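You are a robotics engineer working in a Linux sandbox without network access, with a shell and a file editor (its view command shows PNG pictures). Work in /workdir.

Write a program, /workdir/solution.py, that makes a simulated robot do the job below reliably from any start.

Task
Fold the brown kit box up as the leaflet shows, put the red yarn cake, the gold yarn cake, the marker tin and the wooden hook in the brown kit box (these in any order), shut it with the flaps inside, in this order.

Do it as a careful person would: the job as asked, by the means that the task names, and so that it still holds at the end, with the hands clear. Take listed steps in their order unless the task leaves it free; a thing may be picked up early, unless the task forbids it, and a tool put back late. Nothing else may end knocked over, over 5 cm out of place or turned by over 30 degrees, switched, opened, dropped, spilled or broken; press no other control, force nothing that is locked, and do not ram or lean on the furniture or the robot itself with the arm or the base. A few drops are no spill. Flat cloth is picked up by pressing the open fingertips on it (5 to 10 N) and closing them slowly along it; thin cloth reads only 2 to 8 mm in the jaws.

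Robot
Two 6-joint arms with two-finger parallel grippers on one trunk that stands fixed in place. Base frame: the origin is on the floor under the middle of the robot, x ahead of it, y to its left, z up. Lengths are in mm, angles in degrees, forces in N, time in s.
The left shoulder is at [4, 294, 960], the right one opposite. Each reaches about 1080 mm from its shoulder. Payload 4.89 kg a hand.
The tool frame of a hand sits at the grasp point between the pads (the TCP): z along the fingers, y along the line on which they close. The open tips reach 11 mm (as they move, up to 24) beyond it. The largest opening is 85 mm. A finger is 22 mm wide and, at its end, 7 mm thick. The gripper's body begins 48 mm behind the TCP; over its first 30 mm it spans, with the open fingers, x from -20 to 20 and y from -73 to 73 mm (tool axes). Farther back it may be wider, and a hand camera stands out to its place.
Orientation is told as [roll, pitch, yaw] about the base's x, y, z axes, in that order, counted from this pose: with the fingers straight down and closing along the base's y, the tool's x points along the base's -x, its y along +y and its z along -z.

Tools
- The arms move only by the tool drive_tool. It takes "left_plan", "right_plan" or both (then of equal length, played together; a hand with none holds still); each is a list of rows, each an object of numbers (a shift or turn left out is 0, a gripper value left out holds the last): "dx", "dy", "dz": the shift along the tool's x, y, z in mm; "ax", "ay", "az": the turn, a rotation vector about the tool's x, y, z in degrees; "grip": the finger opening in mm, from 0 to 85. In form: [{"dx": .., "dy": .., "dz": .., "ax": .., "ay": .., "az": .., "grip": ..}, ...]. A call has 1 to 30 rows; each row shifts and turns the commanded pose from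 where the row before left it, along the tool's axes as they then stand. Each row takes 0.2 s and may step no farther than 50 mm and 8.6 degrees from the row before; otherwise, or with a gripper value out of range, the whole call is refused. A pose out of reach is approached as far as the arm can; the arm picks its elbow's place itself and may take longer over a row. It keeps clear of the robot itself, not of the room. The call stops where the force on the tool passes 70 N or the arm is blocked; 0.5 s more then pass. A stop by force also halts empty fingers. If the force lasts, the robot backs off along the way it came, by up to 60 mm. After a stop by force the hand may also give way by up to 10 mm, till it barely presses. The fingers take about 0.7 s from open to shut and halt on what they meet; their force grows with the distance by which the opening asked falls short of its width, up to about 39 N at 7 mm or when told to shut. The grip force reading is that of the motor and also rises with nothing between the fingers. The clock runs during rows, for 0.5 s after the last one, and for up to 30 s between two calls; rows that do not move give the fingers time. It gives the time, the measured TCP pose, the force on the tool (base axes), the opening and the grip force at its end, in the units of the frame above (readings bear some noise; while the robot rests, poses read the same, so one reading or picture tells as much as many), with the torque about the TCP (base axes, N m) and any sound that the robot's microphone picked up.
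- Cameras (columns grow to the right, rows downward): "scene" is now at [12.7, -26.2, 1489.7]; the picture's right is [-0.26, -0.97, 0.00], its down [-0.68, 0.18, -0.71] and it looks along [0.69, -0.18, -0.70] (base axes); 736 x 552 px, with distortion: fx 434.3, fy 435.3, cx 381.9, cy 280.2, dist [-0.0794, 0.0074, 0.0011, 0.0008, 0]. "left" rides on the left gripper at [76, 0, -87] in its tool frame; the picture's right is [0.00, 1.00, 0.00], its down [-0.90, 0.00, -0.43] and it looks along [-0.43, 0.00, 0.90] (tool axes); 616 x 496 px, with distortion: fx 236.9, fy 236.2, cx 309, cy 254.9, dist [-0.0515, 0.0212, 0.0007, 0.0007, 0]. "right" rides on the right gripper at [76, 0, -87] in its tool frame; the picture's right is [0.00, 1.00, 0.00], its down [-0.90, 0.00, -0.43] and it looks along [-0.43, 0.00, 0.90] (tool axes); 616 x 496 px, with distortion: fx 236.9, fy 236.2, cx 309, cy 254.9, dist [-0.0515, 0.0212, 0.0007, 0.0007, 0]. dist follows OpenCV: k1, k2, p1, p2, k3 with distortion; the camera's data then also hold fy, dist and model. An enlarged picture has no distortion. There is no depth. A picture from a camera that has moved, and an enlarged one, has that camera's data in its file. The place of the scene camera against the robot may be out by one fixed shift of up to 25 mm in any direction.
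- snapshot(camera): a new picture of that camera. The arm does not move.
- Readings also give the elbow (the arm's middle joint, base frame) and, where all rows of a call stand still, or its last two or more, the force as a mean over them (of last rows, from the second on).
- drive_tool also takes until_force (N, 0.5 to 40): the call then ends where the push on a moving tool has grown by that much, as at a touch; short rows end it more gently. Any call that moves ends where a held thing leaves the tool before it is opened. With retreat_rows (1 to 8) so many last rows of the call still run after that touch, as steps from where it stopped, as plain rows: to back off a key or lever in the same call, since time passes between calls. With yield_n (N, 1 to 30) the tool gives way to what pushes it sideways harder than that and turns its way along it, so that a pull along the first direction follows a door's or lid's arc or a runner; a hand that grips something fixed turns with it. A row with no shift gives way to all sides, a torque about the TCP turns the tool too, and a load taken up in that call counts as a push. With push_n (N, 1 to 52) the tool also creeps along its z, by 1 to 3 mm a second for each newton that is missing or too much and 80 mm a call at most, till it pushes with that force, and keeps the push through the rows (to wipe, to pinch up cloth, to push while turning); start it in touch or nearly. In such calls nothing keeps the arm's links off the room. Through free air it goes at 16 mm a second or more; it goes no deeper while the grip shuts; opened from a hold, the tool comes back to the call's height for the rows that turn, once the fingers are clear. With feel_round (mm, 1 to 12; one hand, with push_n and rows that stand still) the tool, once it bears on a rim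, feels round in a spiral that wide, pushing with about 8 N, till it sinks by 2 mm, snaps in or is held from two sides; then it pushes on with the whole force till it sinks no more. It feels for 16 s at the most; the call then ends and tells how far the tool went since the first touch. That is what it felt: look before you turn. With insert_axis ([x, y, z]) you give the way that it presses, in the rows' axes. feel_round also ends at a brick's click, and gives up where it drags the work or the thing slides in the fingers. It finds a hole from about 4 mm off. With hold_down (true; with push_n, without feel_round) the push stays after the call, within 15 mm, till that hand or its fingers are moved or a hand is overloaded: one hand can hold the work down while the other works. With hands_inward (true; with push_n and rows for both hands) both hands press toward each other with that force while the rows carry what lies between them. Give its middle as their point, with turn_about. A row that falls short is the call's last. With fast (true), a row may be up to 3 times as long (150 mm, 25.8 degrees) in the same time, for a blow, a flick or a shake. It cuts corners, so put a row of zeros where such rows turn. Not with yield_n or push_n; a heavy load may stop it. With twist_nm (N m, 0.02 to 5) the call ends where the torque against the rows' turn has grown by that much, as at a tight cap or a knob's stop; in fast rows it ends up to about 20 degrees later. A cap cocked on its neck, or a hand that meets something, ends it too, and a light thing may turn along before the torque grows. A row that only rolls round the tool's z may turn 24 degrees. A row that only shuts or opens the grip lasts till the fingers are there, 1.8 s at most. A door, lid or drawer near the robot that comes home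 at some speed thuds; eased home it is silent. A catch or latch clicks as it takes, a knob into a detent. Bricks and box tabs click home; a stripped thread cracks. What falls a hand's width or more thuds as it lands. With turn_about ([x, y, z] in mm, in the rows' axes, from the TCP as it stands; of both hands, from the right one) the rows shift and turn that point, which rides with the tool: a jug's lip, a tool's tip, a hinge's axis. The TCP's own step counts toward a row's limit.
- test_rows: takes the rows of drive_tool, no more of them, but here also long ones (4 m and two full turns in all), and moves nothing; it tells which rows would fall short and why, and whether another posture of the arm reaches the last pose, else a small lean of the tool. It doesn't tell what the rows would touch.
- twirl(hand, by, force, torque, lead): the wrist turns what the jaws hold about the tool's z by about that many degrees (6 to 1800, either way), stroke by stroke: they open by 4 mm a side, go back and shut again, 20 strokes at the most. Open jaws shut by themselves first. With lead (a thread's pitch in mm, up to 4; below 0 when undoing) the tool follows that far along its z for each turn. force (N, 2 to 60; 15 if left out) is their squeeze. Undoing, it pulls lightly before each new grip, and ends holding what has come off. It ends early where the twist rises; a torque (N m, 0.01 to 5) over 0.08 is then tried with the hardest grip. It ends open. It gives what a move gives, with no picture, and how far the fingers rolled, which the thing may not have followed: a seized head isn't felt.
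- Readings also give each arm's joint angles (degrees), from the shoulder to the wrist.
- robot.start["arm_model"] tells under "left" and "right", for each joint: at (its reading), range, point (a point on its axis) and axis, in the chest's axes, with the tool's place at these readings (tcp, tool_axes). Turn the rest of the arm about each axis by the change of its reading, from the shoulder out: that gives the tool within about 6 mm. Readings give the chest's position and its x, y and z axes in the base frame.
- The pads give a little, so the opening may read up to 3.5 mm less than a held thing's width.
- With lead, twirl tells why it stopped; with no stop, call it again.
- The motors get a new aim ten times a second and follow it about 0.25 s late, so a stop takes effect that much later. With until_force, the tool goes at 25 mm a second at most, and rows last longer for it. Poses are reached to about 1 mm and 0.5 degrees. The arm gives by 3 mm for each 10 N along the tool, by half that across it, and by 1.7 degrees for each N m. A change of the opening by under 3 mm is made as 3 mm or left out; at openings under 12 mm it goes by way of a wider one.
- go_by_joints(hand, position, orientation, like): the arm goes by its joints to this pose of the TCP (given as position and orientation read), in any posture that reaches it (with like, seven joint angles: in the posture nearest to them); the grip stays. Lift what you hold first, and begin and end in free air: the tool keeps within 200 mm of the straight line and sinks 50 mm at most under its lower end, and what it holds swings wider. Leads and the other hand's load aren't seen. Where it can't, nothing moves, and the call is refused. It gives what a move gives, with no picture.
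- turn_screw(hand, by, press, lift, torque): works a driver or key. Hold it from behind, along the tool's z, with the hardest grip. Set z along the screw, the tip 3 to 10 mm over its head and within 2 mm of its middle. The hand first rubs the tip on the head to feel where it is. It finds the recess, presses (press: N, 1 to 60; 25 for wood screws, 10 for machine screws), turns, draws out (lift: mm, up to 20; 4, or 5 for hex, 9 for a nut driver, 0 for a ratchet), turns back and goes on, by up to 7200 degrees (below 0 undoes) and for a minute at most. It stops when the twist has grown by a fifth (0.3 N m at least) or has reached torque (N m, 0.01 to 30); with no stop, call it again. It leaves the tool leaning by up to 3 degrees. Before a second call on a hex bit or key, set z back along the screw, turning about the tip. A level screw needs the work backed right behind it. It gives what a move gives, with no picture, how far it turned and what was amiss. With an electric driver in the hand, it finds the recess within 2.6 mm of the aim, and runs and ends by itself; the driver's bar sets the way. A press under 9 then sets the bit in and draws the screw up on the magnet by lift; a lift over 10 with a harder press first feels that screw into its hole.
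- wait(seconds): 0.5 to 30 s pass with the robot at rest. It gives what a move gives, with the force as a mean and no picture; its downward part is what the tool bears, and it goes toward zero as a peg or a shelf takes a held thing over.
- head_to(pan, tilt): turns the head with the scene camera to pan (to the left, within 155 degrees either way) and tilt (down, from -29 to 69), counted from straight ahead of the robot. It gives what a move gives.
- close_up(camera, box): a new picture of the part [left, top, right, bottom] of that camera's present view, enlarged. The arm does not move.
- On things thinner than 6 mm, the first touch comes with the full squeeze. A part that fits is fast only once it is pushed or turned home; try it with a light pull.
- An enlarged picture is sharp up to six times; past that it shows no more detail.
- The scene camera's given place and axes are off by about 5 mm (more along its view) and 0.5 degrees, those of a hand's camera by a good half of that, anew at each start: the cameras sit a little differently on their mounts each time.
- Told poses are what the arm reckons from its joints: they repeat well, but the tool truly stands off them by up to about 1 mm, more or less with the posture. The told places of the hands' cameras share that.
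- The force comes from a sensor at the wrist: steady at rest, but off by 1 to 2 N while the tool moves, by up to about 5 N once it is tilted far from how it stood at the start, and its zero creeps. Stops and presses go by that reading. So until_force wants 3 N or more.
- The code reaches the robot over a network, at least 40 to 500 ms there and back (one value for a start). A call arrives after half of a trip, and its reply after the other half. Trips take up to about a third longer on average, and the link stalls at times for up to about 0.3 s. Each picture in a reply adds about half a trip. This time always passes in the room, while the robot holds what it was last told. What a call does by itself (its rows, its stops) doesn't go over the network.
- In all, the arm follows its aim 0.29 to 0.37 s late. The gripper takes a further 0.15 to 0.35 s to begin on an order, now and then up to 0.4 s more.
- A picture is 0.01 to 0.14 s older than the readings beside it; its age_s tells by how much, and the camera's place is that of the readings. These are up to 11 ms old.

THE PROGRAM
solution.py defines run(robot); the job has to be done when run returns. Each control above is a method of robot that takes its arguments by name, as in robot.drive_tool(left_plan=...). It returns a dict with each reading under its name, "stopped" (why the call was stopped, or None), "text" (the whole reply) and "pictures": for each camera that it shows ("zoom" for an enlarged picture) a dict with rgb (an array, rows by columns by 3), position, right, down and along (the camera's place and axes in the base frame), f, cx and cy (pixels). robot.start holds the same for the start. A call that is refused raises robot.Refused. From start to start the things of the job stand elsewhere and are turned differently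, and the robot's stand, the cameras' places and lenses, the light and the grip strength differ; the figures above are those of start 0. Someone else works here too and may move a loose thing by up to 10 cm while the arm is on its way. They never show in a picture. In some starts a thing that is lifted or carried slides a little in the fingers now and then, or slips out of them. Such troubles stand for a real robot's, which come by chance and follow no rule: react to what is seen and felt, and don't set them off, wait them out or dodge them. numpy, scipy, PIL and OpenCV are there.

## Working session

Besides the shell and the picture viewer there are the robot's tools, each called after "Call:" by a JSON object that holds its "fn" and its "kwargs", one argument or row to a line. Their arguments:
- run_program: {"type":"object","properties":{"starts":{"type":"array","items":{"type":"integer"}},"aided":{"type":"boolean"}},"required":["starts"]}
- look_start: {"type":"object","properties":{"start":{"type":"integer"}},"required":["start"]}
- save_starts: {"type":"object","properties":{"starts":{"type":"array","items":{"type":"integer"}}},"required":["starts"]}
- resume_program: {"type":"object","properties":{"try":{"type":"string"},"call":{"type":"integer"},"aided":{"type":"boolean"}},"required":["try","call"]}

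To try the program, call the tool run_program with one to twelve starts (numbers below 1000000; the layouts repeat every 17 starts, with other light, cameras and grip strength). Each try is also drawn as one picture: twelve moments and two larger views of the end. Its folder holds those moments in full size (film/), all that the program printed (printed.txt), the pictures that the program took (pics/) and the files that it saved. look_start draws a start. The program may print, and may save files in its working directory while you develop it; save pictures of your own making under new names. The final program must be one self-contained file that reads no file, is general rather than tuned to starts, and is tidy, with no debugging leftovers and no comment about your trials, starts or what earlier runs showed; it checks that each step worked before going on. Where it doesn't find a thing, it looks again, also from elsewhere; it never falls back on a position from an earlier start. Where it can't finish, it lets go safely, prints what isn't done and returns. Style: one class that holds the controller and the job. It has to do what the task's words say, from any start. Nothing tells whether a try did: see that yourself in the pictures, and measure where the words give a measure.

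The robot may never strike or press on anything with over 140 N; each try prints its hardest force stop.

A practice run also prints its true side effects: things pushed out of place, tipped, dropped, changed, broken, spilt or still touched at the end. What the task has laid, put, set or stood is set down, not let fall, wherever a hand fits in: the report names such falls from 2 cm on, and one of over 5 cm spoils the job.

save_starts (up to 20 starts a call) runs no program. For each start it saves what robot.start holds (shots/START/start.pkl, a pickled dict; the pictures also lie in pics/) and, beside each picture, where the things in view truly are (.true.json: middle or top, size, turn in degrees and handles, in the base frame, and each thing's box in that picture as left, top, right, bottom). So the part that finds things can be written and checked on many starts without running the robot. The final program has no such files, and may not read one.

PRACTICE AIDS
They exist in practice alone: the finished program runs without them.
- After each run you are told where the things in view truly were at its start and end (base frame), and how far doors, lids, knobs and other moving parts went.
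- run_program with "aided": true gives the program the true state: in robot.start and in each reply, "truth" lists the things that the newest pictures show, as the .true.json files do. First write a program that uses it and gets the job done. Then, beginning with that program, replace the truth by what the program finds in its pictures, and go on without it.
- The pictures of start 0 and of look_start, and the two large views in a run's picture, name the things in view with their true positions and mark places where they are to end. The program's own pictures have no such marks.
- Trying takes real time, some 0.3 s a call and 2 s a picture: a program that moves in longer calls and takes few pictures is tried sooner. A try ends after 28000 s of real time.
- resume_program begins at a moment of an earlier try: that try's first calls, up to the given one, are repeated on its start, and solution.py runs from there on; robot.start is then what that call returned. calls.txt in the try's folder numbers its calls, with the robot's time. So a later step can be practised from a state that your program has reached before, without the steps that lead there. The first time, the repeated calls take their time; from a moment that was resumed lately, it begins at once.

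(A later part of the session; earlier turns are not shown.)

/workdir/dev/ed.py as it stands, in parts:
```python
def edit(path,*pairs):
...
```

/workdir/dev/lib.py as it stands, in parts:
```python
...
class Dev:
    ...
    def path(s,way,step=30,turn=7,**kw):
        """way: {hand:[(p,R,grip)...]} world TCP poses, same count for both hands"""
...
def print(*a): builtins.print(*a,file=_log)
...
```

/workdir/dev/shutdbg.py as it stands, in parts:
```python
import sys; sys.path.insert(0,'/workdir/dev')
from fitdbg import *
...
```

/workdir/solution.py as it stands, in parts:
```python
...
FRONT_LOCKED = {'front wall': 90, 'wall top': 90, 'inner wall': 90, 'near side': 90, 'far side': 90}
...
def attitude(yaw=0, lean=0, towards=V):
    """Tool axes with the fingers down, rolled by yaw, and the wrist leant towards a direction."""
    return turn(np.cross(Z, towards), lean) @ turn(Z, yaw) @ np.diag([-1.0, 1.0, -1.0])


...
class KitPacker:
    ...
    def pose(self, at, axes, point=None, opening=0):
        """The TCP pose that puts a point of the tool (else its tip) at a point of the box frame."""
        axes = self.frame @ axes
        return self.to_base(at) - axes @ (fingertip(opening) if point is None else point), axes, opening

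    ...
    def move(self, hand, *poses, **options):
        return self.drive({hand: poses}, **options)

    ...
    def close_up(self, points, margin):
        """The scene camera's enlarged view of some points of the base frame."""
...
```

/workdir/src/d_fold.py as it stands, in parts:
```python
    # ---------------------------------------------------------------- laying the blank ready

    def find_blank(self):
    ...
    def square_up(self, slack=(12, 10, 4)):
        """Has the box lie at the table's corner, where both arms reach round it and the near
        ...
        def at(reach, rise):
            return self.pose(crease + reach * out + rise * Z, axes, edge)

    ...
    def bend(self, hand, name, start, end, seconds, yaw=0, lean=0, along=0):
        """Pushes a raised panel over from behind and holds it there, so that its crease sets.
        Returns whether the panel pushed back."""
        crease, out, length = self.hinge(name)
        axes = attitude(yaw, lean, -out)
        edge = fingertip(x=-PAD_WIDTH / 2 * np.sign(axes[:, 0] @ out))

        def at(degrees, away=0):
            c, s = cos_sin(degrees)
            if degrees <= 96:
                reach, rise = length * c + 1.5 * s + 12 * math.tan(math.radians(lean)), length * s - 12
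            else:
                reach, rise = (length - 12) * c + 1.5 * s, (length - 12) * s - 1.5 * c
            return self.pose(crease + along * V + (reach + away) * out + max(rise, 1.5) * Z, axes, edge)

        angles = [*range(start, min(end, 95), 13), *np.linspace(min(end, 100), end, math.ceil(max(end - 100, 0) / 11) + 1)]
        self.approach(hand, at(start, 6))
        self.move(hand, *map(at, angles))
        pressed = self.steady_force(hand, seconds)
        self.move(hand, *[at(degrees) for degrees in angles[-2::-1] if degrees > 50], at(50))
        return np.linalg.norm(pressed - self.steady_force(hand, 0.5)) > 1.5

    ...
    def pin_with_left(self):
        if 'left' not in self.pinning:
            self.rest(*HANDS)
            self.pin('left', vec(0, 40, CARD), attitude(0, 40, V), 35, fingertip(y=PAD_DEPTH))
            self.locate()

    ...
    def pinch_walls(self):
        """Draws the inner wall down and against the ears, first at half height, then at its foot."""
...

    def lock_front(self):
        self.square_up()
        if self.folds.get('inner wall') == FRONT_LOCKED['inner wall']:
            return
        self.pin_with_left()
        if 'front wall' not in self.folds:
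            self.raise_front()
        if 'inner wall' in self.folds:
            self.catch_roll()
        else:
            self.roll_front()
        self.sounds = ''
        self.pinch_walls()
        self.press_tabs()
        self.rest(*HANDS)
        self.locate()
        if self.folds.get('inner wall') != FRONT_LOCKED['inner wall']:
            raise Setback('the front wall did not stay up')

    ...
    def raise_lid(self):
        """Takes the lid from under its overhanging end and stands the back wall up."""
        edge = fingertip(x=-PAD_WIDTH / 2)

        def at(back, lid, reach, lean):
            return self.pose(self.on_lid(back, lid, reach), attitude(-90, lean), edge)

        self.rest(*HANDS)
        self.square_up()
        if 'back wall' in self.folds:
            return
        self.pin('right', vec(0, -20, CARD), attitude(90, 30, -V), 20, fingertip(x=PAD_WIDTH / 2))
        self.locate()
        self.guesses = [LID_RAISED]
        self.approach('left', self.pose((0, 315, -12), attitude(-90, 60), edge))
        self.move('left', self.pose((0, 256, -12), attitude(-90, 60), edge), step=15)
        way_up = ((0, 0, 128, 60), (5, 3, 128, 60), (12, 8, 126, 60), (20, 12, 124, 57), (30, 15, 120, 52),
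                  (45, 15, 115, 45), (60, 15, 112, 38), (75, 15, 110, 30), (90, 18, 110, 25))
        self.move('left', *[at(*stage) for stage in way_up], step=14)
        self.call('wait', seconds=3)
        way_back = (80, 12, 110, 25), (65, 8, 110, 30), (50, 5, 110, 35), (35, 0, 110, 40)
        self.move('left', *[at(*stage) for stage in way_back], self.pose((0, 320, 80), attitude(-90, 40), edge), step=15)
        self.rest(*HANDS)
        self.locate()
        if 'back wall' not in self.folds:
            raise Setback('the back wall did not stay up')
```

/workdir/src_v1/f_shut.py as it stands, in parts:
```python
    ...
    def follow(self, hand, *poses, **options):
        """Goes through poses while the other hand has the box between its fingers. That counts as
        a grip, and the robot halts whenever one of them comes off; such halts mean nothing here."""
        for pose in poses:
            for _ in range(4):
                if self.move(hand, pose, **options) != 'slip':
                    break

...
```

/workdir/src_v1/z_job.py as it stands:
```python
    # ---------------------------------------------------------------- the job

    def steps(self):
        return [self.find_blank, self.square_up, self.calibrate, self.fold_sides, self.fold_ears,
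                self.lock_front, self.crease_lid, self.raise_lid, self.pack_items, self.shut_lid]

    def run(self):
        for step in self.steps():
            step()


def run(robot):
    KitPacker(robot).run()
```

```bash
cd /workdir && cat src/e_pack.py
```

```text
    # ---------------------------------------------------------------- the things in the pictures

    def inside(self, points):
        """Whether points of the base frame are over the box's floor."""
        return (np.abs(self.to_box(points)[..., :2] - (0, 3)) < (93, 71)).all(-1)

    def colour_map(self, view, low, high, height):
        """A plan of part of the table with the name of the nearest known colour at each point."""
        bare, _ = self.plan_view(view, 'tints', self.table_corner + (20, -950), self.table_corner + (470, -380), 5)
        bare = bare[~np.isnan(bare[..., 0])]
        if len(bare) > 600:
            warmth = bare @ (1, -1)
            self.table_tint[view['camera']] = np.median(bare[warmth <= np.percentile(warmth, 60)], 0)
        tints, points = self.plan_view(view, 'tints', low, high, 1, height)
        tints = np.nan_to_num(cv2.GaussianBlur(tints - self.table_tint[view['camera']], (0, 0), 1.2))
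        known = {**OTHER_TINTS, **{name: item.tint for name, item in ITEMS.items()}}
        nearest = np.argmin([np.linalg.norm(tints - tint, axis=2) for tint in known.values()], 0)
        colours = np.array(list(known))[nearest]
        walls = np.zeros(colours.shape, np.uint8)
        for corners in self.shape().values():
            if WALL / 2 < corners[:, 2].max() < WALL + 10:
                fill(walls, self.cast(view, self.to_base(corners), height) - points[0, 0, :2], 1)
        # The hook's handle is as brown as the card and as the blurred rim of a yarn cake. On the box's
        # dim floor it shows only as a streak that is less green.
        yarn = cv2.erode(np.isin(colours, ('red yarn cake', 'gold yarn cake')).astype(np.uint8), disc(15))
        purple = np.clip(128 + 100 * tints.sum(2), 0, 255).astype(np.uint8)
        streak = cv2.subtract(purple, cv2.medianBlur(purple, 55)) > 7
        brown = np.isin(colours, ('card', 'shaded card', 'wooden hook'))
        colours[brown] = 'wooden hook'
        colours[brown & (cv2.dilate(yarn, disc(29)) > 0)] = 'card'
        colours[brown & self.inside(points) & ~streak] = 'floor'
        colours[brown & (cv2.dilate(walls, disc(5)) > 0)] = 'card'
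        colours[(self.inside(points) | (walls > 0)) & (tints[..., 0] < -0.06)] = 'marker tin'
        return colours, points

    def spot(self, view, name, low, high, near):
        """The middles and headings of all that has a thing's colour and size, the nearest first."""
        item = ITEMS[name]
        colours, points = self.colour_map(view, low, high, item.height / 2)
        mask = (colours == name).astype(np.uint8)
        for operation, size in ((cv2.MORPH_CLOSE, item.width // 5), (cv2.MORPH_OPEN, 7)):
            mask = cv2.morphologyEx(mask, operation, disc(size))
        found = []
        for contour in cv2.findContours(mask, cv2.RETR_EXTERNAL, cv2.CHAIN_APPROX_NONE)[0]:
            moments = cv2.moments(cv2.convexHull(contour))
            middle = points[0, 0] + vec(moments['m01'], moments['m10'], 0) / moments['m00']
            sight = middle - view['position']
            slant = math.hypot(*sight[:2]) / abs(sight[2])
            smear = item.height * slant
            width, length = sorted(cv2.minAreaRect(contour)[1])
            whole = ((contour > 0) & (contour < np.subtract(mask.shape[::-1], 1))).all()
            if (whole and 0.7 * item.width - 2 < width < item.width + 10 + smear / 2
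                    and 0.75 * item.length < length < item.length + 12 + 1.2 * smear
                    and cv2.contourArea(contour) > 0.65 * width * length):
                heading = math.degrees(math.atan2(2 * moments['mu11'], moments['mu02'] - moments['mu20'])) / 2
                # The top looks larger than the foot, and things in the box stand on its floor.
                too_far = item.width * item.height / 3 / abs(sight[2]) + CARD * slant * self.inside(middle)
                found.append((middle - too_far * sight * (1, 1, 0) / math.hypot(*sight[:2]), heading))
        return sorted(found, key=lambda thing: np.linalg.norm(thing[0][:2] - near))

    def shank(self, view, middle, heading):
        """The step from the end of the hook's handle to its tip."""
        along, across = turn(Z, heading)[:, :2].T
        strength = {}
        for side in (1, -1):
            reach = side * (ITEMS['wooden hook'].length / 2 + np.arange(8, HOOK_SHANK - 10))
            grid = middle + reach[:, None, None] * along + np.arange(-11, 12)[:, None] * across
            light = self.sample(view, 'light', self.rays(view, grid))
            ridge = light[:, 4:-4] - (light[:, :-8] + light[:, 8:]) / 2
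            strength[side] = np.median(np.abs(np.nan_to_num(ridge)).max(1))
        return max(strength, key=strength.get) * HOOK_SHANK * along

    def look_down(self, name, at, span):
        """Looks for a thing round a point with the right hand's camera. Returns a Sighting or None."""
        self.call('wait', seconds=0.5)
        view, item = self.picture('right'), ITEMS[name]
        found = self.spot(view, name, at[:2] - span, at[:2] + span, at[:2])
        if not found:
            return None
        middle, heading = found[0]
        foot = vec(*middle[:2], self.table_z + CARD * self.inside(middle))
        if item.length == item.width:
            return Sighting(view, foot, foot, None)
        shank = self.shank(view, middle, heading)
        return Sighting(view, foot + shank / 2, foot + shank / 4, heading)

    def look_into_box(self, name):
        self.move('right', *self.over('right', self.pose((0, -10, 125), attitude(), opening=85), 120))
        return self.look_down(name, self.to_base((0, 0, 0)), 110)

    def hover(self, name, near):
        """Looks for a thing from close above a point."""
        axes = self.reaching(near)
        self.move('right', *self.over('right', (near + ITEMS[name].height / 2 * Z - 125 * axes[:, 2], axes, 85), 120))
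        return self.look_down(name, near, 165)

    def table_views(self):
        """Views of the table beside the box, each with the part of it to search: the scene camera's,
        then some from the right hand, held high. The fingers hide the back of the table from that."""
        low, high = self.table_corner + (-25, -1000), self.table_corner + (560, -290)
        self.rest(*HANDS)
        yield self.close_up(np.array([(x, y, self.table_z) for x, _ in (low, high) for _, y in (low, high)]), 0), low, high
        for y in (high[1] - 130, low[1] + 230):
            self.move('right', *self.over('right', (vec(low[0] + 140, y, self.table_z + 220), attitude(), 85), 200))
            self.call('wait', seconds=0.5)
            yield self.picture('right'), low, high - (210, 0)

    def find_item(self, name):
        """Sights a thing from close above. Once it has been lifted, it may be in the box."""
        if name in self.lifted:
            self.locate()
            if seen := self.look_into_box(name):
                return seen
        for view, low, high in self.table_views():
            for middle, _ in self.spot(view, name, low, high, self.place[:2])[:2]:
                if seen := self.hover(name, middle):
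                    return seen
        raise Setback(f'the {name} was not found')

    # ---------------------------------------------------------------- packing

    @staticmethod
    def reaching(at, yaw=None):
        """The right hand's axes over a point; it tips about its closing line to reach far ones."""
        out = at[:2] - RIGHT_ARM_BASE
        if yaw is None:
            yaw = math.degrees(math.atan2(out[1], out[0]))
        ahead = turn(Z, yaw)[:, 0]
        lean = np.clip((np.linalg.norm(out) - UPRIGHT_REACH) / 4, 0, 32) * (ahead[:2] @ out) / np.linalg.norm(out)
        return attitude(yaw, lean, -ahead)

    def roomiest_yaw(self, item, seen):
        """The yaw at which the open fingers are farthest from whatever lies round a round thing.
        Where there is a choice, each try takes another."""
        middle = seen.foot[:2]
        colours, points = self.colour_map(seen.view, middle - 90, middle + 90, item.height / 2)
        others = points[~np.isin(colours, ('table', 'floor')), :2] - middle
        others = others[np.linalg.norm(others, axis=1) > item.width / 2 + 14]
        far = np.linalg.norm(middle - RIGHT_ARM_BASE) > UPRIGHT_REACH

        def room(yaw):
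            finger = turn(Z, yaw)[:2, 1] * (item.width / 2 + 20)
            return min(np.linalg.norm(others - side * finger, axis=1).min(initial=28) for side in (1, -1))

        yaws, favoured = range(-20, 41, 10) if far else range(-75, 91, 15), (0, 45, -45)[self.retries % 3]
        return max(yaws, key=lambda yaw: room(yaw) - abs(yaw - favoured) / 50)

    def draw_off_wall(self, item, seen):
        """Draws a thing away by its top if it lies too near the front wall to be gripped."""
        u, v, z = self.to_box(seen.grasp)
        away, gap = np.sign(v + 73), abs(v + 73) - 5
        if not item.smooth or abs(u) > 120 or gap > 55:
            return False
        self.touch_down('right', vec(u, -73 + away * (5 + max(gap, 17)), z + item.height), attitude(90))
        self.push('right', -Z, 6, [0 * V] * 2 + [away * 3 * V] * round((62 - gap) / 3))
        self.move('right', self.shifted('right', 70 * Z))
        self.locate()
        return True

    def clasp(self, name):
        """Shuts the right hand on a thing: across it, or on its faces if it has fallen on its side."""
        for size in ITEMS[name].width, ITEMS[name].height:
            self.grip('right', size - 7)
            if abs(self.width('right') - size) < 5:
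                self.held_width = size
                self.lifted.add(name)
                return
        raise Setback(f'the {name} was not between the fingers')

    def pick(self, name, seen):
        """Takes a thing that has been sighted, looking at it again until it is right under the
        fingers. Returns the hand's yaw and the thing's foot in the tool frame."""
        hand, item = 'right', ITEMS[name]
        for _ in range(4):
            if not seen:
                break
            if self.draw_off_wall(item, seen):
                seen = self.hover(name, seen.foot)
                continue
            yaw = self.roomiest_yaw(item, seen) if seen.heading is None else seen.heading
            axes = self.reaching(seen.grasp, yaw)
            opening = item.width + (13 if self.inside(seen.foot) else 22)
            tip = seen.grasp + Z * (item.hold + abs(axes[2, 0]) * PAD_WIDTH / 2) + 4 * axes[:, 2] * (1, 1, 0)
            position = tip - axes @ fingertip(item.width)
            self.settle(hand, (position + (item.height + 28) * Z, axes, opening))
            planned, seen = seen, self.look_down(name, seen.foot, 165)
            if seen and np.linalg.norm(seen.grasp - planned.grasp) < (opening - item.width) / 3:
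                if self.move(hand, (position, axes, opening), step=5, until_force=5):
                    raise Setback(f'the fingers met something beside the {name}')
                self.clasp(name)
                return yaw, (planned.foot - position) @ axes
        raise Setback(f'the {name} was lost from sight')

    def carry(self, name, *poses):
        """Moves the thing in the right hand, making sure after each leg that it is still there."""
        for pose in poses:
            for _ in range(4):
                halted = self.move('right', pose)
                if halted:
                    self.call('wait', seconds=1)
                if self.width('right') < self.held_width - 5.5:
                    self.held_width = 0
                    raise Setback(f'the {name} slipped out of the fingers')
                if not halted:
                    break

    def put(self, name, yaw, foot):
        """Carries the thing in the right hand low over the table, across the middle of the front wall,
        where there is room to take it up again should it fall, and sets it down in its slot."""
        hand = 'right'
        (u, v), picked, opening = ITEMS[name].slot, self.aim[hand][1], self.opening[hand]
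        low, high, lane = 44, WALL + 19, u / 4

        def at(*place, axes=turn(Z, -yaw) @ picked):
            return self.pose(place, axes, foot, opening)

        if self.inside(self.aim[hand][0] + picked @ foot):
            self.carry(name, self.shifted(hand, high * Z))
        else:
            self.carry(name, self.shifted(hand, low * Z), at(lane, -230, low, axes=self.frame.T @ picked),
                       at(lane, -190, low))
            self.locate()
            self.carry(name, at(lane, -150, low), at(lane, -125, high), at(lane, -15, high))
        self.carry(name, at(u, v, high))
        if self.move(hand, at(u, v, CARD - 8), step=5, until_force=3) != 'touch':
            self.carry(name, self.shifted(hand, 0 * Z))
        if self.where(hand, foot)[2] > CARD + 15:
            raise Setback(f'the {name} did not go down to the floor of the box')
        self.let_go()

    def let_go(self):
        """Opens the right hand just enough to free what it has set down, and lifts it clear."""
        self.grip('right', min(self.width('right') + 10, 85))
        self.held_width = 0
        self.move('right', self.shifted('right', 10 * Z), self.shifted('right', 70 * Z), step=15)

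    def set_aside(self):
        """Sets what the right hand holds down on the table, in front of the box."""
        _, v, z = self.where('right', fingertip())
        if v > -150:
            up = (WALL + 30 - z) * Z
            self.move('right', self.shifted('right', up), self.shifted('right', up + (-170 - v) * V))
        self.move('right', self.shifted('right', -100 * Z), step=5, until_force=3)
        self.let_go()

    def pack(self, name):
        self.put(name, *self.pick(name, self.find_item(name)))
        seen = self.look_into_box(name)
        if seen and (np.linalg.norm(self.to_box(seen.foot)[:2] - ITEMS[name].slot) > 15 or abs(seen.heading or 0) > 15):
            raise Setback(f'the {name} lies askew in the box')
```

```bash
cd /workdir && cat src/f_shut.py src/z_job.py
```

```text
    # ---------------------------------------------------------------- shutting

    def behind_lid(self, back, lid, reach, lean, opening, gap=0):
        """The left hand's pose with its front finger on the outside of the lid."""
        axes = attitude(0, lean)
        spot = self.on_lid(back, lid, reach, CARD / 2 + gap)
        normal = self.on_lid(back, lid, reach, 1) - self.on_lid(back, lid, reach, 0)
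        tip = fingertip(opening, y=-opening / 2)
        corners = [tip, tip - (0, PAD_DEPTH, 0), tip - (0, 2 * PAD_DEPTH, PAD_DEPTH)]
        return self.pose(spot, axes, min(corners, key=lambda corner: axes @ corner @ normal), opening)

    def astride(self, ajar):
        """The left hand's pose with one finger behind the back wall and the other on the lid."""
        opening, heel, reach = 76, vec(0, 79, 40), 70
        for _ in range(8):
            chord = self.on_lid(90, 90 - ajar, reach) - heel
            reach += opening - np.linalg.norm(chord)
        lean = math.degrees(math.atan2(chord[2], -chord[1]))
        return self.pose(heel, attitude(0, lean), fingertip(opening, y=opening / 2), opening)

    def is_shut(self):
        """An open box shows much of a shut one's silhouette too, so nearly all of that has to agree."""
        self.guesses = [LID_RAISED, *LID_AJAR, LID_SHUT]
        return self.locate() > 0.85 and self.folds['lid'] == LID_SHUT['lid']

    def shut_lid(self):
        """The left hand brings the lid down and backs the box while the right tucks the flap in."""
        if self.is_shut():
            return
        self.pin('right', vec(0, -78, WALL - 1), attitude(90, 36, -V), 15, fingertip(x=2))
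        self.locate()
        ready = self.behind_lid(30, 0, 110, 70, 0, gap=15)
        self.approach('left', (ready[0] + self.frame @ (100 * V), *ready[1:]))
        self.move('left', ready, *[self.behind_lid(*stage) for stage in (
            (45, 4, 105, 68, 0), (60, 8, 100, 60, 0), (75, 12, 90, 55, 0), (90, 18, 85, 50, 0),
            (90, 30, 80, 45, 20), (90, 42, 75, 40, 45), (90, 54, 72, 38, 76))], step=15)
        self.follow('left', self.astride(28), step=6)
        edge, upright = fingertip(x=-PAD_WIDTH / 2), attitude(90, 5, -V)
        self.follow('right', self.shifted('right', vec(0, -8, 6)), self.shifted('right', vec(0, -38, 16)))
        self.settle('right', self.pose((0, -108, 84), upright, edge))
        self.follow('right', *[self.pose((0, v, z), upright, edge) for v, z in ((-84, 81), (-76, 73), (-68, 66), (-61, 61))], step=6)
        self.follow('left', *map(self.astride, (22, 17, 12)), step=5, swing=2)
        self.follow('right', self.pose((0, -72, 63), upright, edge), self.pose((0, -130, 110), upright, edge))
        self.follow('left', *map(self.astride, (6, -0.5)), step=5, swing=2)
        self.call('wait', seconds=3)
        self.withdraw('left')
        self.rest('right')
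        self.call('wait', seconds=3)
        if not self.is_shut():
            raise Setback('the lid did not stay shut')

    # ---------------------------------------------------------------- the job

    def steps(self):
        return {
            'find the flat box': self.find_blank,
            'slide it into reach': partial(self.square_up, slack=0),
            'measure it': self.calibrate,
            'fold the sides up': self.fold_sides,
            'fold the back ears in': self.fold_back_ears,
            'fold the front ears in': self.fold_front_ears,
            'roll and lock the front wall': self.lock_front,
            'crease the flap and the wings': self.crease_lid,
            'raise the back wall and the lid': self.raise_lid,
            **{f'put the {name} in': partial(self.pack, name) for name in ITEMS},
            'shut the lid with the flaps inside': self.shut_lid,
        }

    def back_off(self):
        """Sets down what is carried, lets go of the box and takes both hands clear."""
        hands = sorted(HANDS, key=lambda hand: hand in self.pinning)
        self.pinning.clear()
        self.aim = {hand: self.measured(hand) for hand in HANDS}
        if self.held_width:
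            self.set_aside()
        for hand in hands:
            if self.width(hand) > self.opening[hand] + 2:
                self.grip(hand, min(self.width(hand) + 15, 85))
            if not self.at_rest(hand):
                self.withdraw(hand)

    def attempt(self, step):
        """Tries a step until it has worked. Returns what stood in the way if it never did."""
        for self.retries in range(TRIES):
            try:
                step()
                return None
            except (Setback, self.robot.Refused) as setback:
                reason = str(setback)
            with suppress(Setback, self.robot.Refused):
                self.back_off()
        return reason

    def run(self):
        steps = self.steps()
        for done, step in enumerate(steps.values()):
            reason = self.attempt(step)
            if reason:
                print(f'Stopped, as {reason}. Not done: {"; ".join(list(steps)[done:])}.')
                return
        print('The box is folded, packed and shut.')


def run(robot):
    KitPacker(robot).run()
```

```bash
cd /workdir && for d in runs/060_* runs/063_*; do echo "$d: $(grep -o "click[a-z, ]*" $d/log.txt 2>/dev/null | tr '\n' '|')"; done; cat dev/harness.py; cat dev/ed.py; awk 'length > 120 {print FILENAME": "FNR": "length}' src/*.py; python3 -m pyflakes --version; python3 -m pycodestyle --version
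```

```text
runs/060_start11: click, click |
runs/060_start12: click, click |
runs/060_start13: click, click |
runs/060_start14: click, click |
runs/060_start16: click, click |
runs/060_start17: click, click |
runs/063_start18: click, click |
runs/063_start19: click, click |
runs/063_start20: click, click |
runs/063_start21: click, click |
runs/063_start22: click, click |
runs/063_start23: click, click |
runs/063_start24: click, click |
runs/063_start25: click, click |


# ======== development harness
import pickle, base64, traceback, sys as _sys
np.set_printoptions(precision=1, suppress=True, linewidth=250)
_log=open('log.txt','w',buffering=1)
def log(*a): _log.write(' '.join(map(str,a))+'\n')
SH={'left side':'LS','right side':'RS','left front ear':'LF','right front ear':'RF','left back ear':'LB','right back ear':'RB','front wall':'FW','wall top':'WT','inner wall':'IW','back wall':'BW','lid':'LID','lid flap':'FL','left lid wing':'LW','right lid wing':'RW'}
KEEP=('aim','opening','pinning','place','folds','table_z','table_corner','camera_fix','sounds','guesses','table_tint')
class Dev(KitPacker):
    n=0
    def __init__(s,robot):
        s.T={}; s.ALL={}; s.shown={}; super().__init__(robot)
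    def caller(s):
        f=_sys._getframe(2); o=[]
        while f:
            if f.f_code.co_name not in ('call','drive','move','run','stage','<module>','pause','follow','wrap') and f.f_code.co_filename==Dev.caller.__code__.co_filename: o.append(f.f_code.co_name)
            f=f.f_back
        return '<'.join(o[:2])
    def call(s,control,**k):
        s.n+=1; r=super().call(control,**k); ch=''
        for t in r.get('truth') or []:
            if t['name'] in ('yarn cake','marker tin','wooden hook'):
                c=np.array(t['centre'],float); same=[(np.linalg.norm(c-o['centre']),i) for i,o in s.ALL.items() if o['name']==t['name']]
                if len(same)<(2 if 'yarn' in t['name'] else 1) and min(same,default=(99,))[0]>20: s.ALL[len(s.ALL)]=t; continue
                d,i=min(same); s.ALL[i]=t
                if d>2.5: ch+=f" {t['name'][-4:].strip()}{s.to_box(c).round()}y{t['yaw']:.0f}"
        for t in r.get('truth') or []:
            s.T[t['name']]=t; key=SH.get(t['name'][14:])
            if key and abs(s.shown.get(key,0)-t['now'])>=1.5: s.shown[key]=t['now']; ch+=f" {key}={t['now']:.0f}"
        o=f"{s.n} {s.caller()}"
        if control=='drive_tool':
            for h in HANDS:
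                if h+'_plan' in k:
                    g=s.reading[h+'_grip_width']
                    o+=f" {h[0].upper()}{s.where(h,fingertip(g))} F{s.force(h)}"+(f" g{g:.0f}" if g>1 else '')
        else: o+=' '+control+(' L%s R%s'%(s.force('left'),s.force('right')) if control=='wait' else '')
        if r.get('stopped'): o+=' STOP '+('touch' if 'as much as' in r['stopped'] else r['stopped'][:70])
        if r.get('heard'): o+=f" HEARD {r['heard']}"
        log(o+ch); return r
    def fit(s,views,reaches,cameras=()):
        p=s.place.copy(); q=super().fit(views,reaches,cameras); b=s.T.get('brown kit box')
        log(f"  FIT {q:.2f} place{s.place} moved{s.place-p}",f"err{s.place-vec(*b['centre'][:2],b['yaw'])}" if b else '',*[f'{c}{s.camera_fix[c]}' for c in cameras])
        s.note('fit',dict(share=q,shots=[(v['camera'],v['shot']) for v in views[:1]],before=p)); return q
    def as_view(s,camera,shot): return dict(KitPacker.as_view(camera,shot),shot=dict(shot))
    def spot(s,view,name,low,high,near):
        R=super().spot(view,name,low,high,near); r=R[0] if R else None; c=[t for t in s.ALL.values() if t['name'][-4:]==name[-4:]]
        o=f'  SPOT {view["camera"]} {name} '
        if r:
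            o+=f'{r[0][:2]} box{s.to_box(r[0])[:2]} h{r[1]:.0f}'
            if c: t=min(c,key=lambda t:np.linalg.norm(r[0]-t['centre'])); o+=f" err{(r[0]-t['centre'])[:2]}"+(f" yaw{t['yaw']}" if 'hook' in name else '')
        log(o+(f' +{len(R)-1} more' if len(R)>1 else '')); s.note('spot',dict(share=float(bool(r)),shots=[(view['camera'],view['shot'])],args=(name,low,high,near))); return R
    def note(s,kind,extra):
        with open('notes.pkl','ab') as f: pickle.dump(dict(kind=kind,n=s.n,who=s.caller(),T=s.T,shown=s.shown,**{k:getattr(s,k,None) for k in KEEP},**extra),f)
    def attempt(s,step):
        name=step.__name__ if hasattr(step,'__name__') else step.args[0].split()[0] if step.args else 'square_up'
        if s.skipping and name!=FIRST or s.over_: return None
        s.skipping=False; s.mark(name)
        def wrap():
            try: step()
            except (Setback,s.robot.Refused) as e: log('SETBACK',e); print(name,'setback:',str(e)[:80]); raise
        r=super().attempt(wrap)
        if name==LAST: s.over_=True
        return r
    def mark(s,name):
        st={k:getattr(s,k) for k in KEEP if hasattr(s,k)}; st['n']=s.n; st['shown']=s.shown
        pickle.dump(st,open(f'state_{name}.pkl','wb')); log(f"== {name} call {s.n} t={s.reading['t']:.0f}",' '.join(f'{k}={v:.0f}' for k,v in s.shown.items()))
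    def locate(s):
        g=bool(s.guesses); q=super().locate()
        if g: log('  FOLDS',{k:v for k,v in s.folds.items() if k in('front wall','inner wall','back wall','lid')})
        return q
def run(robot):
    d=Dev(robot); d.skipping=bool(FIRST); d.over_=False
    if STATE:
        for k,v in pickle.loads(base64.b64decode(STATE)).items(): setattr(d,k,v)
        d.overview=d.picture('scene')
    try:
        d.run(); d.mark('end')
    except Exception:
        log('FAILED',traceback.format_exc()[-900:]); print(traceback.format_exc()[-300:])
def _snap(s,at=(0,0,40),r=130):
    s.close_up(s.to_base([vec(*at)+r*vec(i,j,0)*.8 for i in(-1,1) for j in(-1,1)]),0); log('  SNAP',s.n+1)
Dev.snap=_snap
def edit(path,*pairs):
    path='/workdir/'+path; s=open(path).read()
    for a,b in pairs:
        if isinstance(a,tuple):
            assert s.count(a[0])==1,(path,a[0],s.count(a[0]))
            i=s.index(a[0]); j=s.index(a[1],i) if a[1] else len(s); s=s[:i]+b+s[j:]
        else:
            assert s.count(a)==1,(path,a,s.count(a)); s=s.replace(a,b)
    open(path,'w').write(s)
src/d_fold.py: 128: 123
src/d_fold.py: 334: 121
src/e_pack.py: 103: 123
src/f_shut.py: 41: 133
python3.13: No module named pyflakes
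python3.13: No module named pycodestyle
```

```bash
cd /workdir && cp -r src src_v2 && cat > /tmp/e.py <<'EOF'
import sys; sys.path.insert(0,'/workdir/dev')
from ed import edit
edit('src/d_fold.py',
 ("""    def lock_front(self):
        self.square_up()
        if self.folds.get('inner wall') == FRONT_LOCKED['inner wall']:
            return
        self.pin_with_left()
""","""    def is_locked(self):
        return 'click' in self.sounds and self.folds.get('inner wall') == FRONT_LOCKED['inner wall']

    def lock_front(self):
        self.square_up()
        if self.is_locked():
            return
        self.sounds = ''
        self.pin_with_left()
"""),
 ("""        self.sounds = ''
        self.pinch_walls()
""","""        self.pinch_walls()
"""),
 ("""        if self.folds.get('inner wall') != FRONT_LOCKED['inner wall']:
            raise""","""        if not self.is_locked():
            raise"""),
 ("""        angles = [*range(start, min(end, 95), 13), *np.linspace(min(end, 100), end, math.ceil(max(end - 100, 0) / 11) + 1)]
""","""        past_square = np.linspace(min(end, 100), end, math.ceil(max(end - 100, 0) / 11) + 1)
        angles = [*range(start, min(end, 95), 13), *past_square]
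"""),
 ("""        self.move('left', *[at(*stage) for stage in way_back], self.pose((0, 320, 80), attitude(-90, 40), edge), step=15)
""","""        clear = self.pose((0, 320, 80), attitude(-90, 40), edge)
        self.move('left', *[at(*stage) for stage in way_back], clear, step=15)
"""),
 ("    # ---------------------------------------------------------------- laying the blank ready","\n    # ---------------------------------------------------------------- laying the blank ready"),
)
edit('src/e_pack.py',
 ("""        yield self.close_up(np.array([(x, y, self.table_z) for x, _ in (low, high) for _, y in (low, high)]), 0), low, high
""","""        corners = np.array([(x, y, self.table_z) for x, _ in (low, high) for _, y in (low, high)])
        yield self.close_up(corners, 0), low, high
"""))
edit('src/f_shut.py',
 ("""        self.follow('right', *[self.pose((0, v, z), upright, edge) for v, z in ((-84, 81), (-76, 73), (-68, 66), (-61, 61))], step=6)
""","""        tuck = (-84, 81), (-76, 73), (-68, 66), (-61, 61)
        self.follow('right', *[self.pose((0, v, z), upright, edge) for v, z in tuck], step=6)
"""))
EOF
python3 /tmp/e.py && ./mk final && grep -n -B2 -A2 '# -------' solution.py | cut -c1-110 && awk 'length > 120' solution.py; python3 - <<'EOF'
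import ast,re,collections
src=open('/workdir/solution.py').read(); t=ast.parse(src)
names=collections.Counter(re.findall(r'[A-Za-z_]\w*',src))
for n in ast.walk(t):
    if isinstance(n,(ast.FunctionDef,ast.ClassDef)) and names[n.name]<2: print('unused def',n.name)
    if isinstance(n,ast.Name) and isinstance(n.ctx,ast.Store) and names[n.id]<2: print('unused',n.id)
    if isinstance(n,ast.alias) and names[n.asname or n.name]<2: print('import',n.name)
    if isinstance(n,ast.Attribute) and isinstance(n.ctx,ast.Store) and names[n.attr]<2: print('attr',n.attr)
for f in ast.walk(t):
    if isinstance(f,ast.FunctionDef):
        loads={n.id for n in ast.walk(f) if isinstance(n,ast.Name) and isinstance(n.ctx,ast.Load)}
        for n in ast.walk(f):
            if isinstance(n,ast.Name) and isinstance(n.ctx,ast.Store) and n.id not in loads and n.id!='_': print('local',f.name,n.id)
            if isinstance(n,ast.arg) and n.arg not in loads and n.arg!='self': print('arg',f.name,n.arg)
EOF
```

```text
140-        self.retries = 0
141-
142:    # ---------------------------------------------------------------- arms
143-
144-    def call(self, control, **arguments):
--
301-            raise Setback('a finger slid off the box')
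302-        self.pinning.add(hand)
303:    # ---------------------------------------------------------------- cameras
304-
305-    def picture(self, camera, box=None):
--
364-        return self.sample(view, layer, self.rays(view, points)), points
365-
366:    # ---------------------------------------------------------------- the box in the pictures
367-
368-    @property
--
524-
525-
526:    # ---------------------------------------------------------------- laying the blank ready
527-
528-    def find_blank(self):
--
594-        self.table_corner, = self.cast(self.overview, np.array([eye + axes @ vec(*corner, 1)]))
595-
596:    # ---------------------------------------------------------------- folding
597-
598-    @staticmethod
--
868-            raise Setback('the back wall did not stay up')
869-
870:    # ---------------------------------------------------------------- the things in the pictures
871-
872-    def inside(self, points):
--
988-        raise Setback(f'the {name} was not found')
989-
990:    # ---------------------------------------------------------------- packing
991-
992-    @staticmethod
--
1120-            raise Setback(f'the {name} lies askew in the box')
1121-
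1122:    # ---------------------------------------------------------------- shutting
1123-
1124-    def behind_lid(self, back, lid, reach, lean, opening, gap=0):
--
1172-            raise Setback('the lid did not stay shut')
1173-
1174:    # ---------------------------------------------------------------- the job
1175-
1176-    def steps(self):
unused def __init__
```

```bash
cd /workdir && sed -i '1{/^$/d}' src/d_fold.py && sed -i '1i\\' src/c_vision.py && ./mk final && sed -n '300,306p;521,528p' solution.py
```

```text
        if self.where(hand, point)[2] < height - 10:
            raise Setback('a finger slid off the box')
        self.pinning.add(hand)

    # ---------------------------------------------------------------- cameras

    def picture(self, camera, box=None):
            return None
        left = edge(-warmth[(xs > skirt + 30) & (xs < skirt + 400)].T[ys > y], ys[ys > y])
        eye = self.camera_pose(view)[0]
        return None if left is None else vec(skirt + (skirt - eye[0]) * TABLE_THICKNESS / (eye[2] - self.table_z), left)

    # ---------------------------------------------------------------- laying the blank ready

    def find_blank(self):
```

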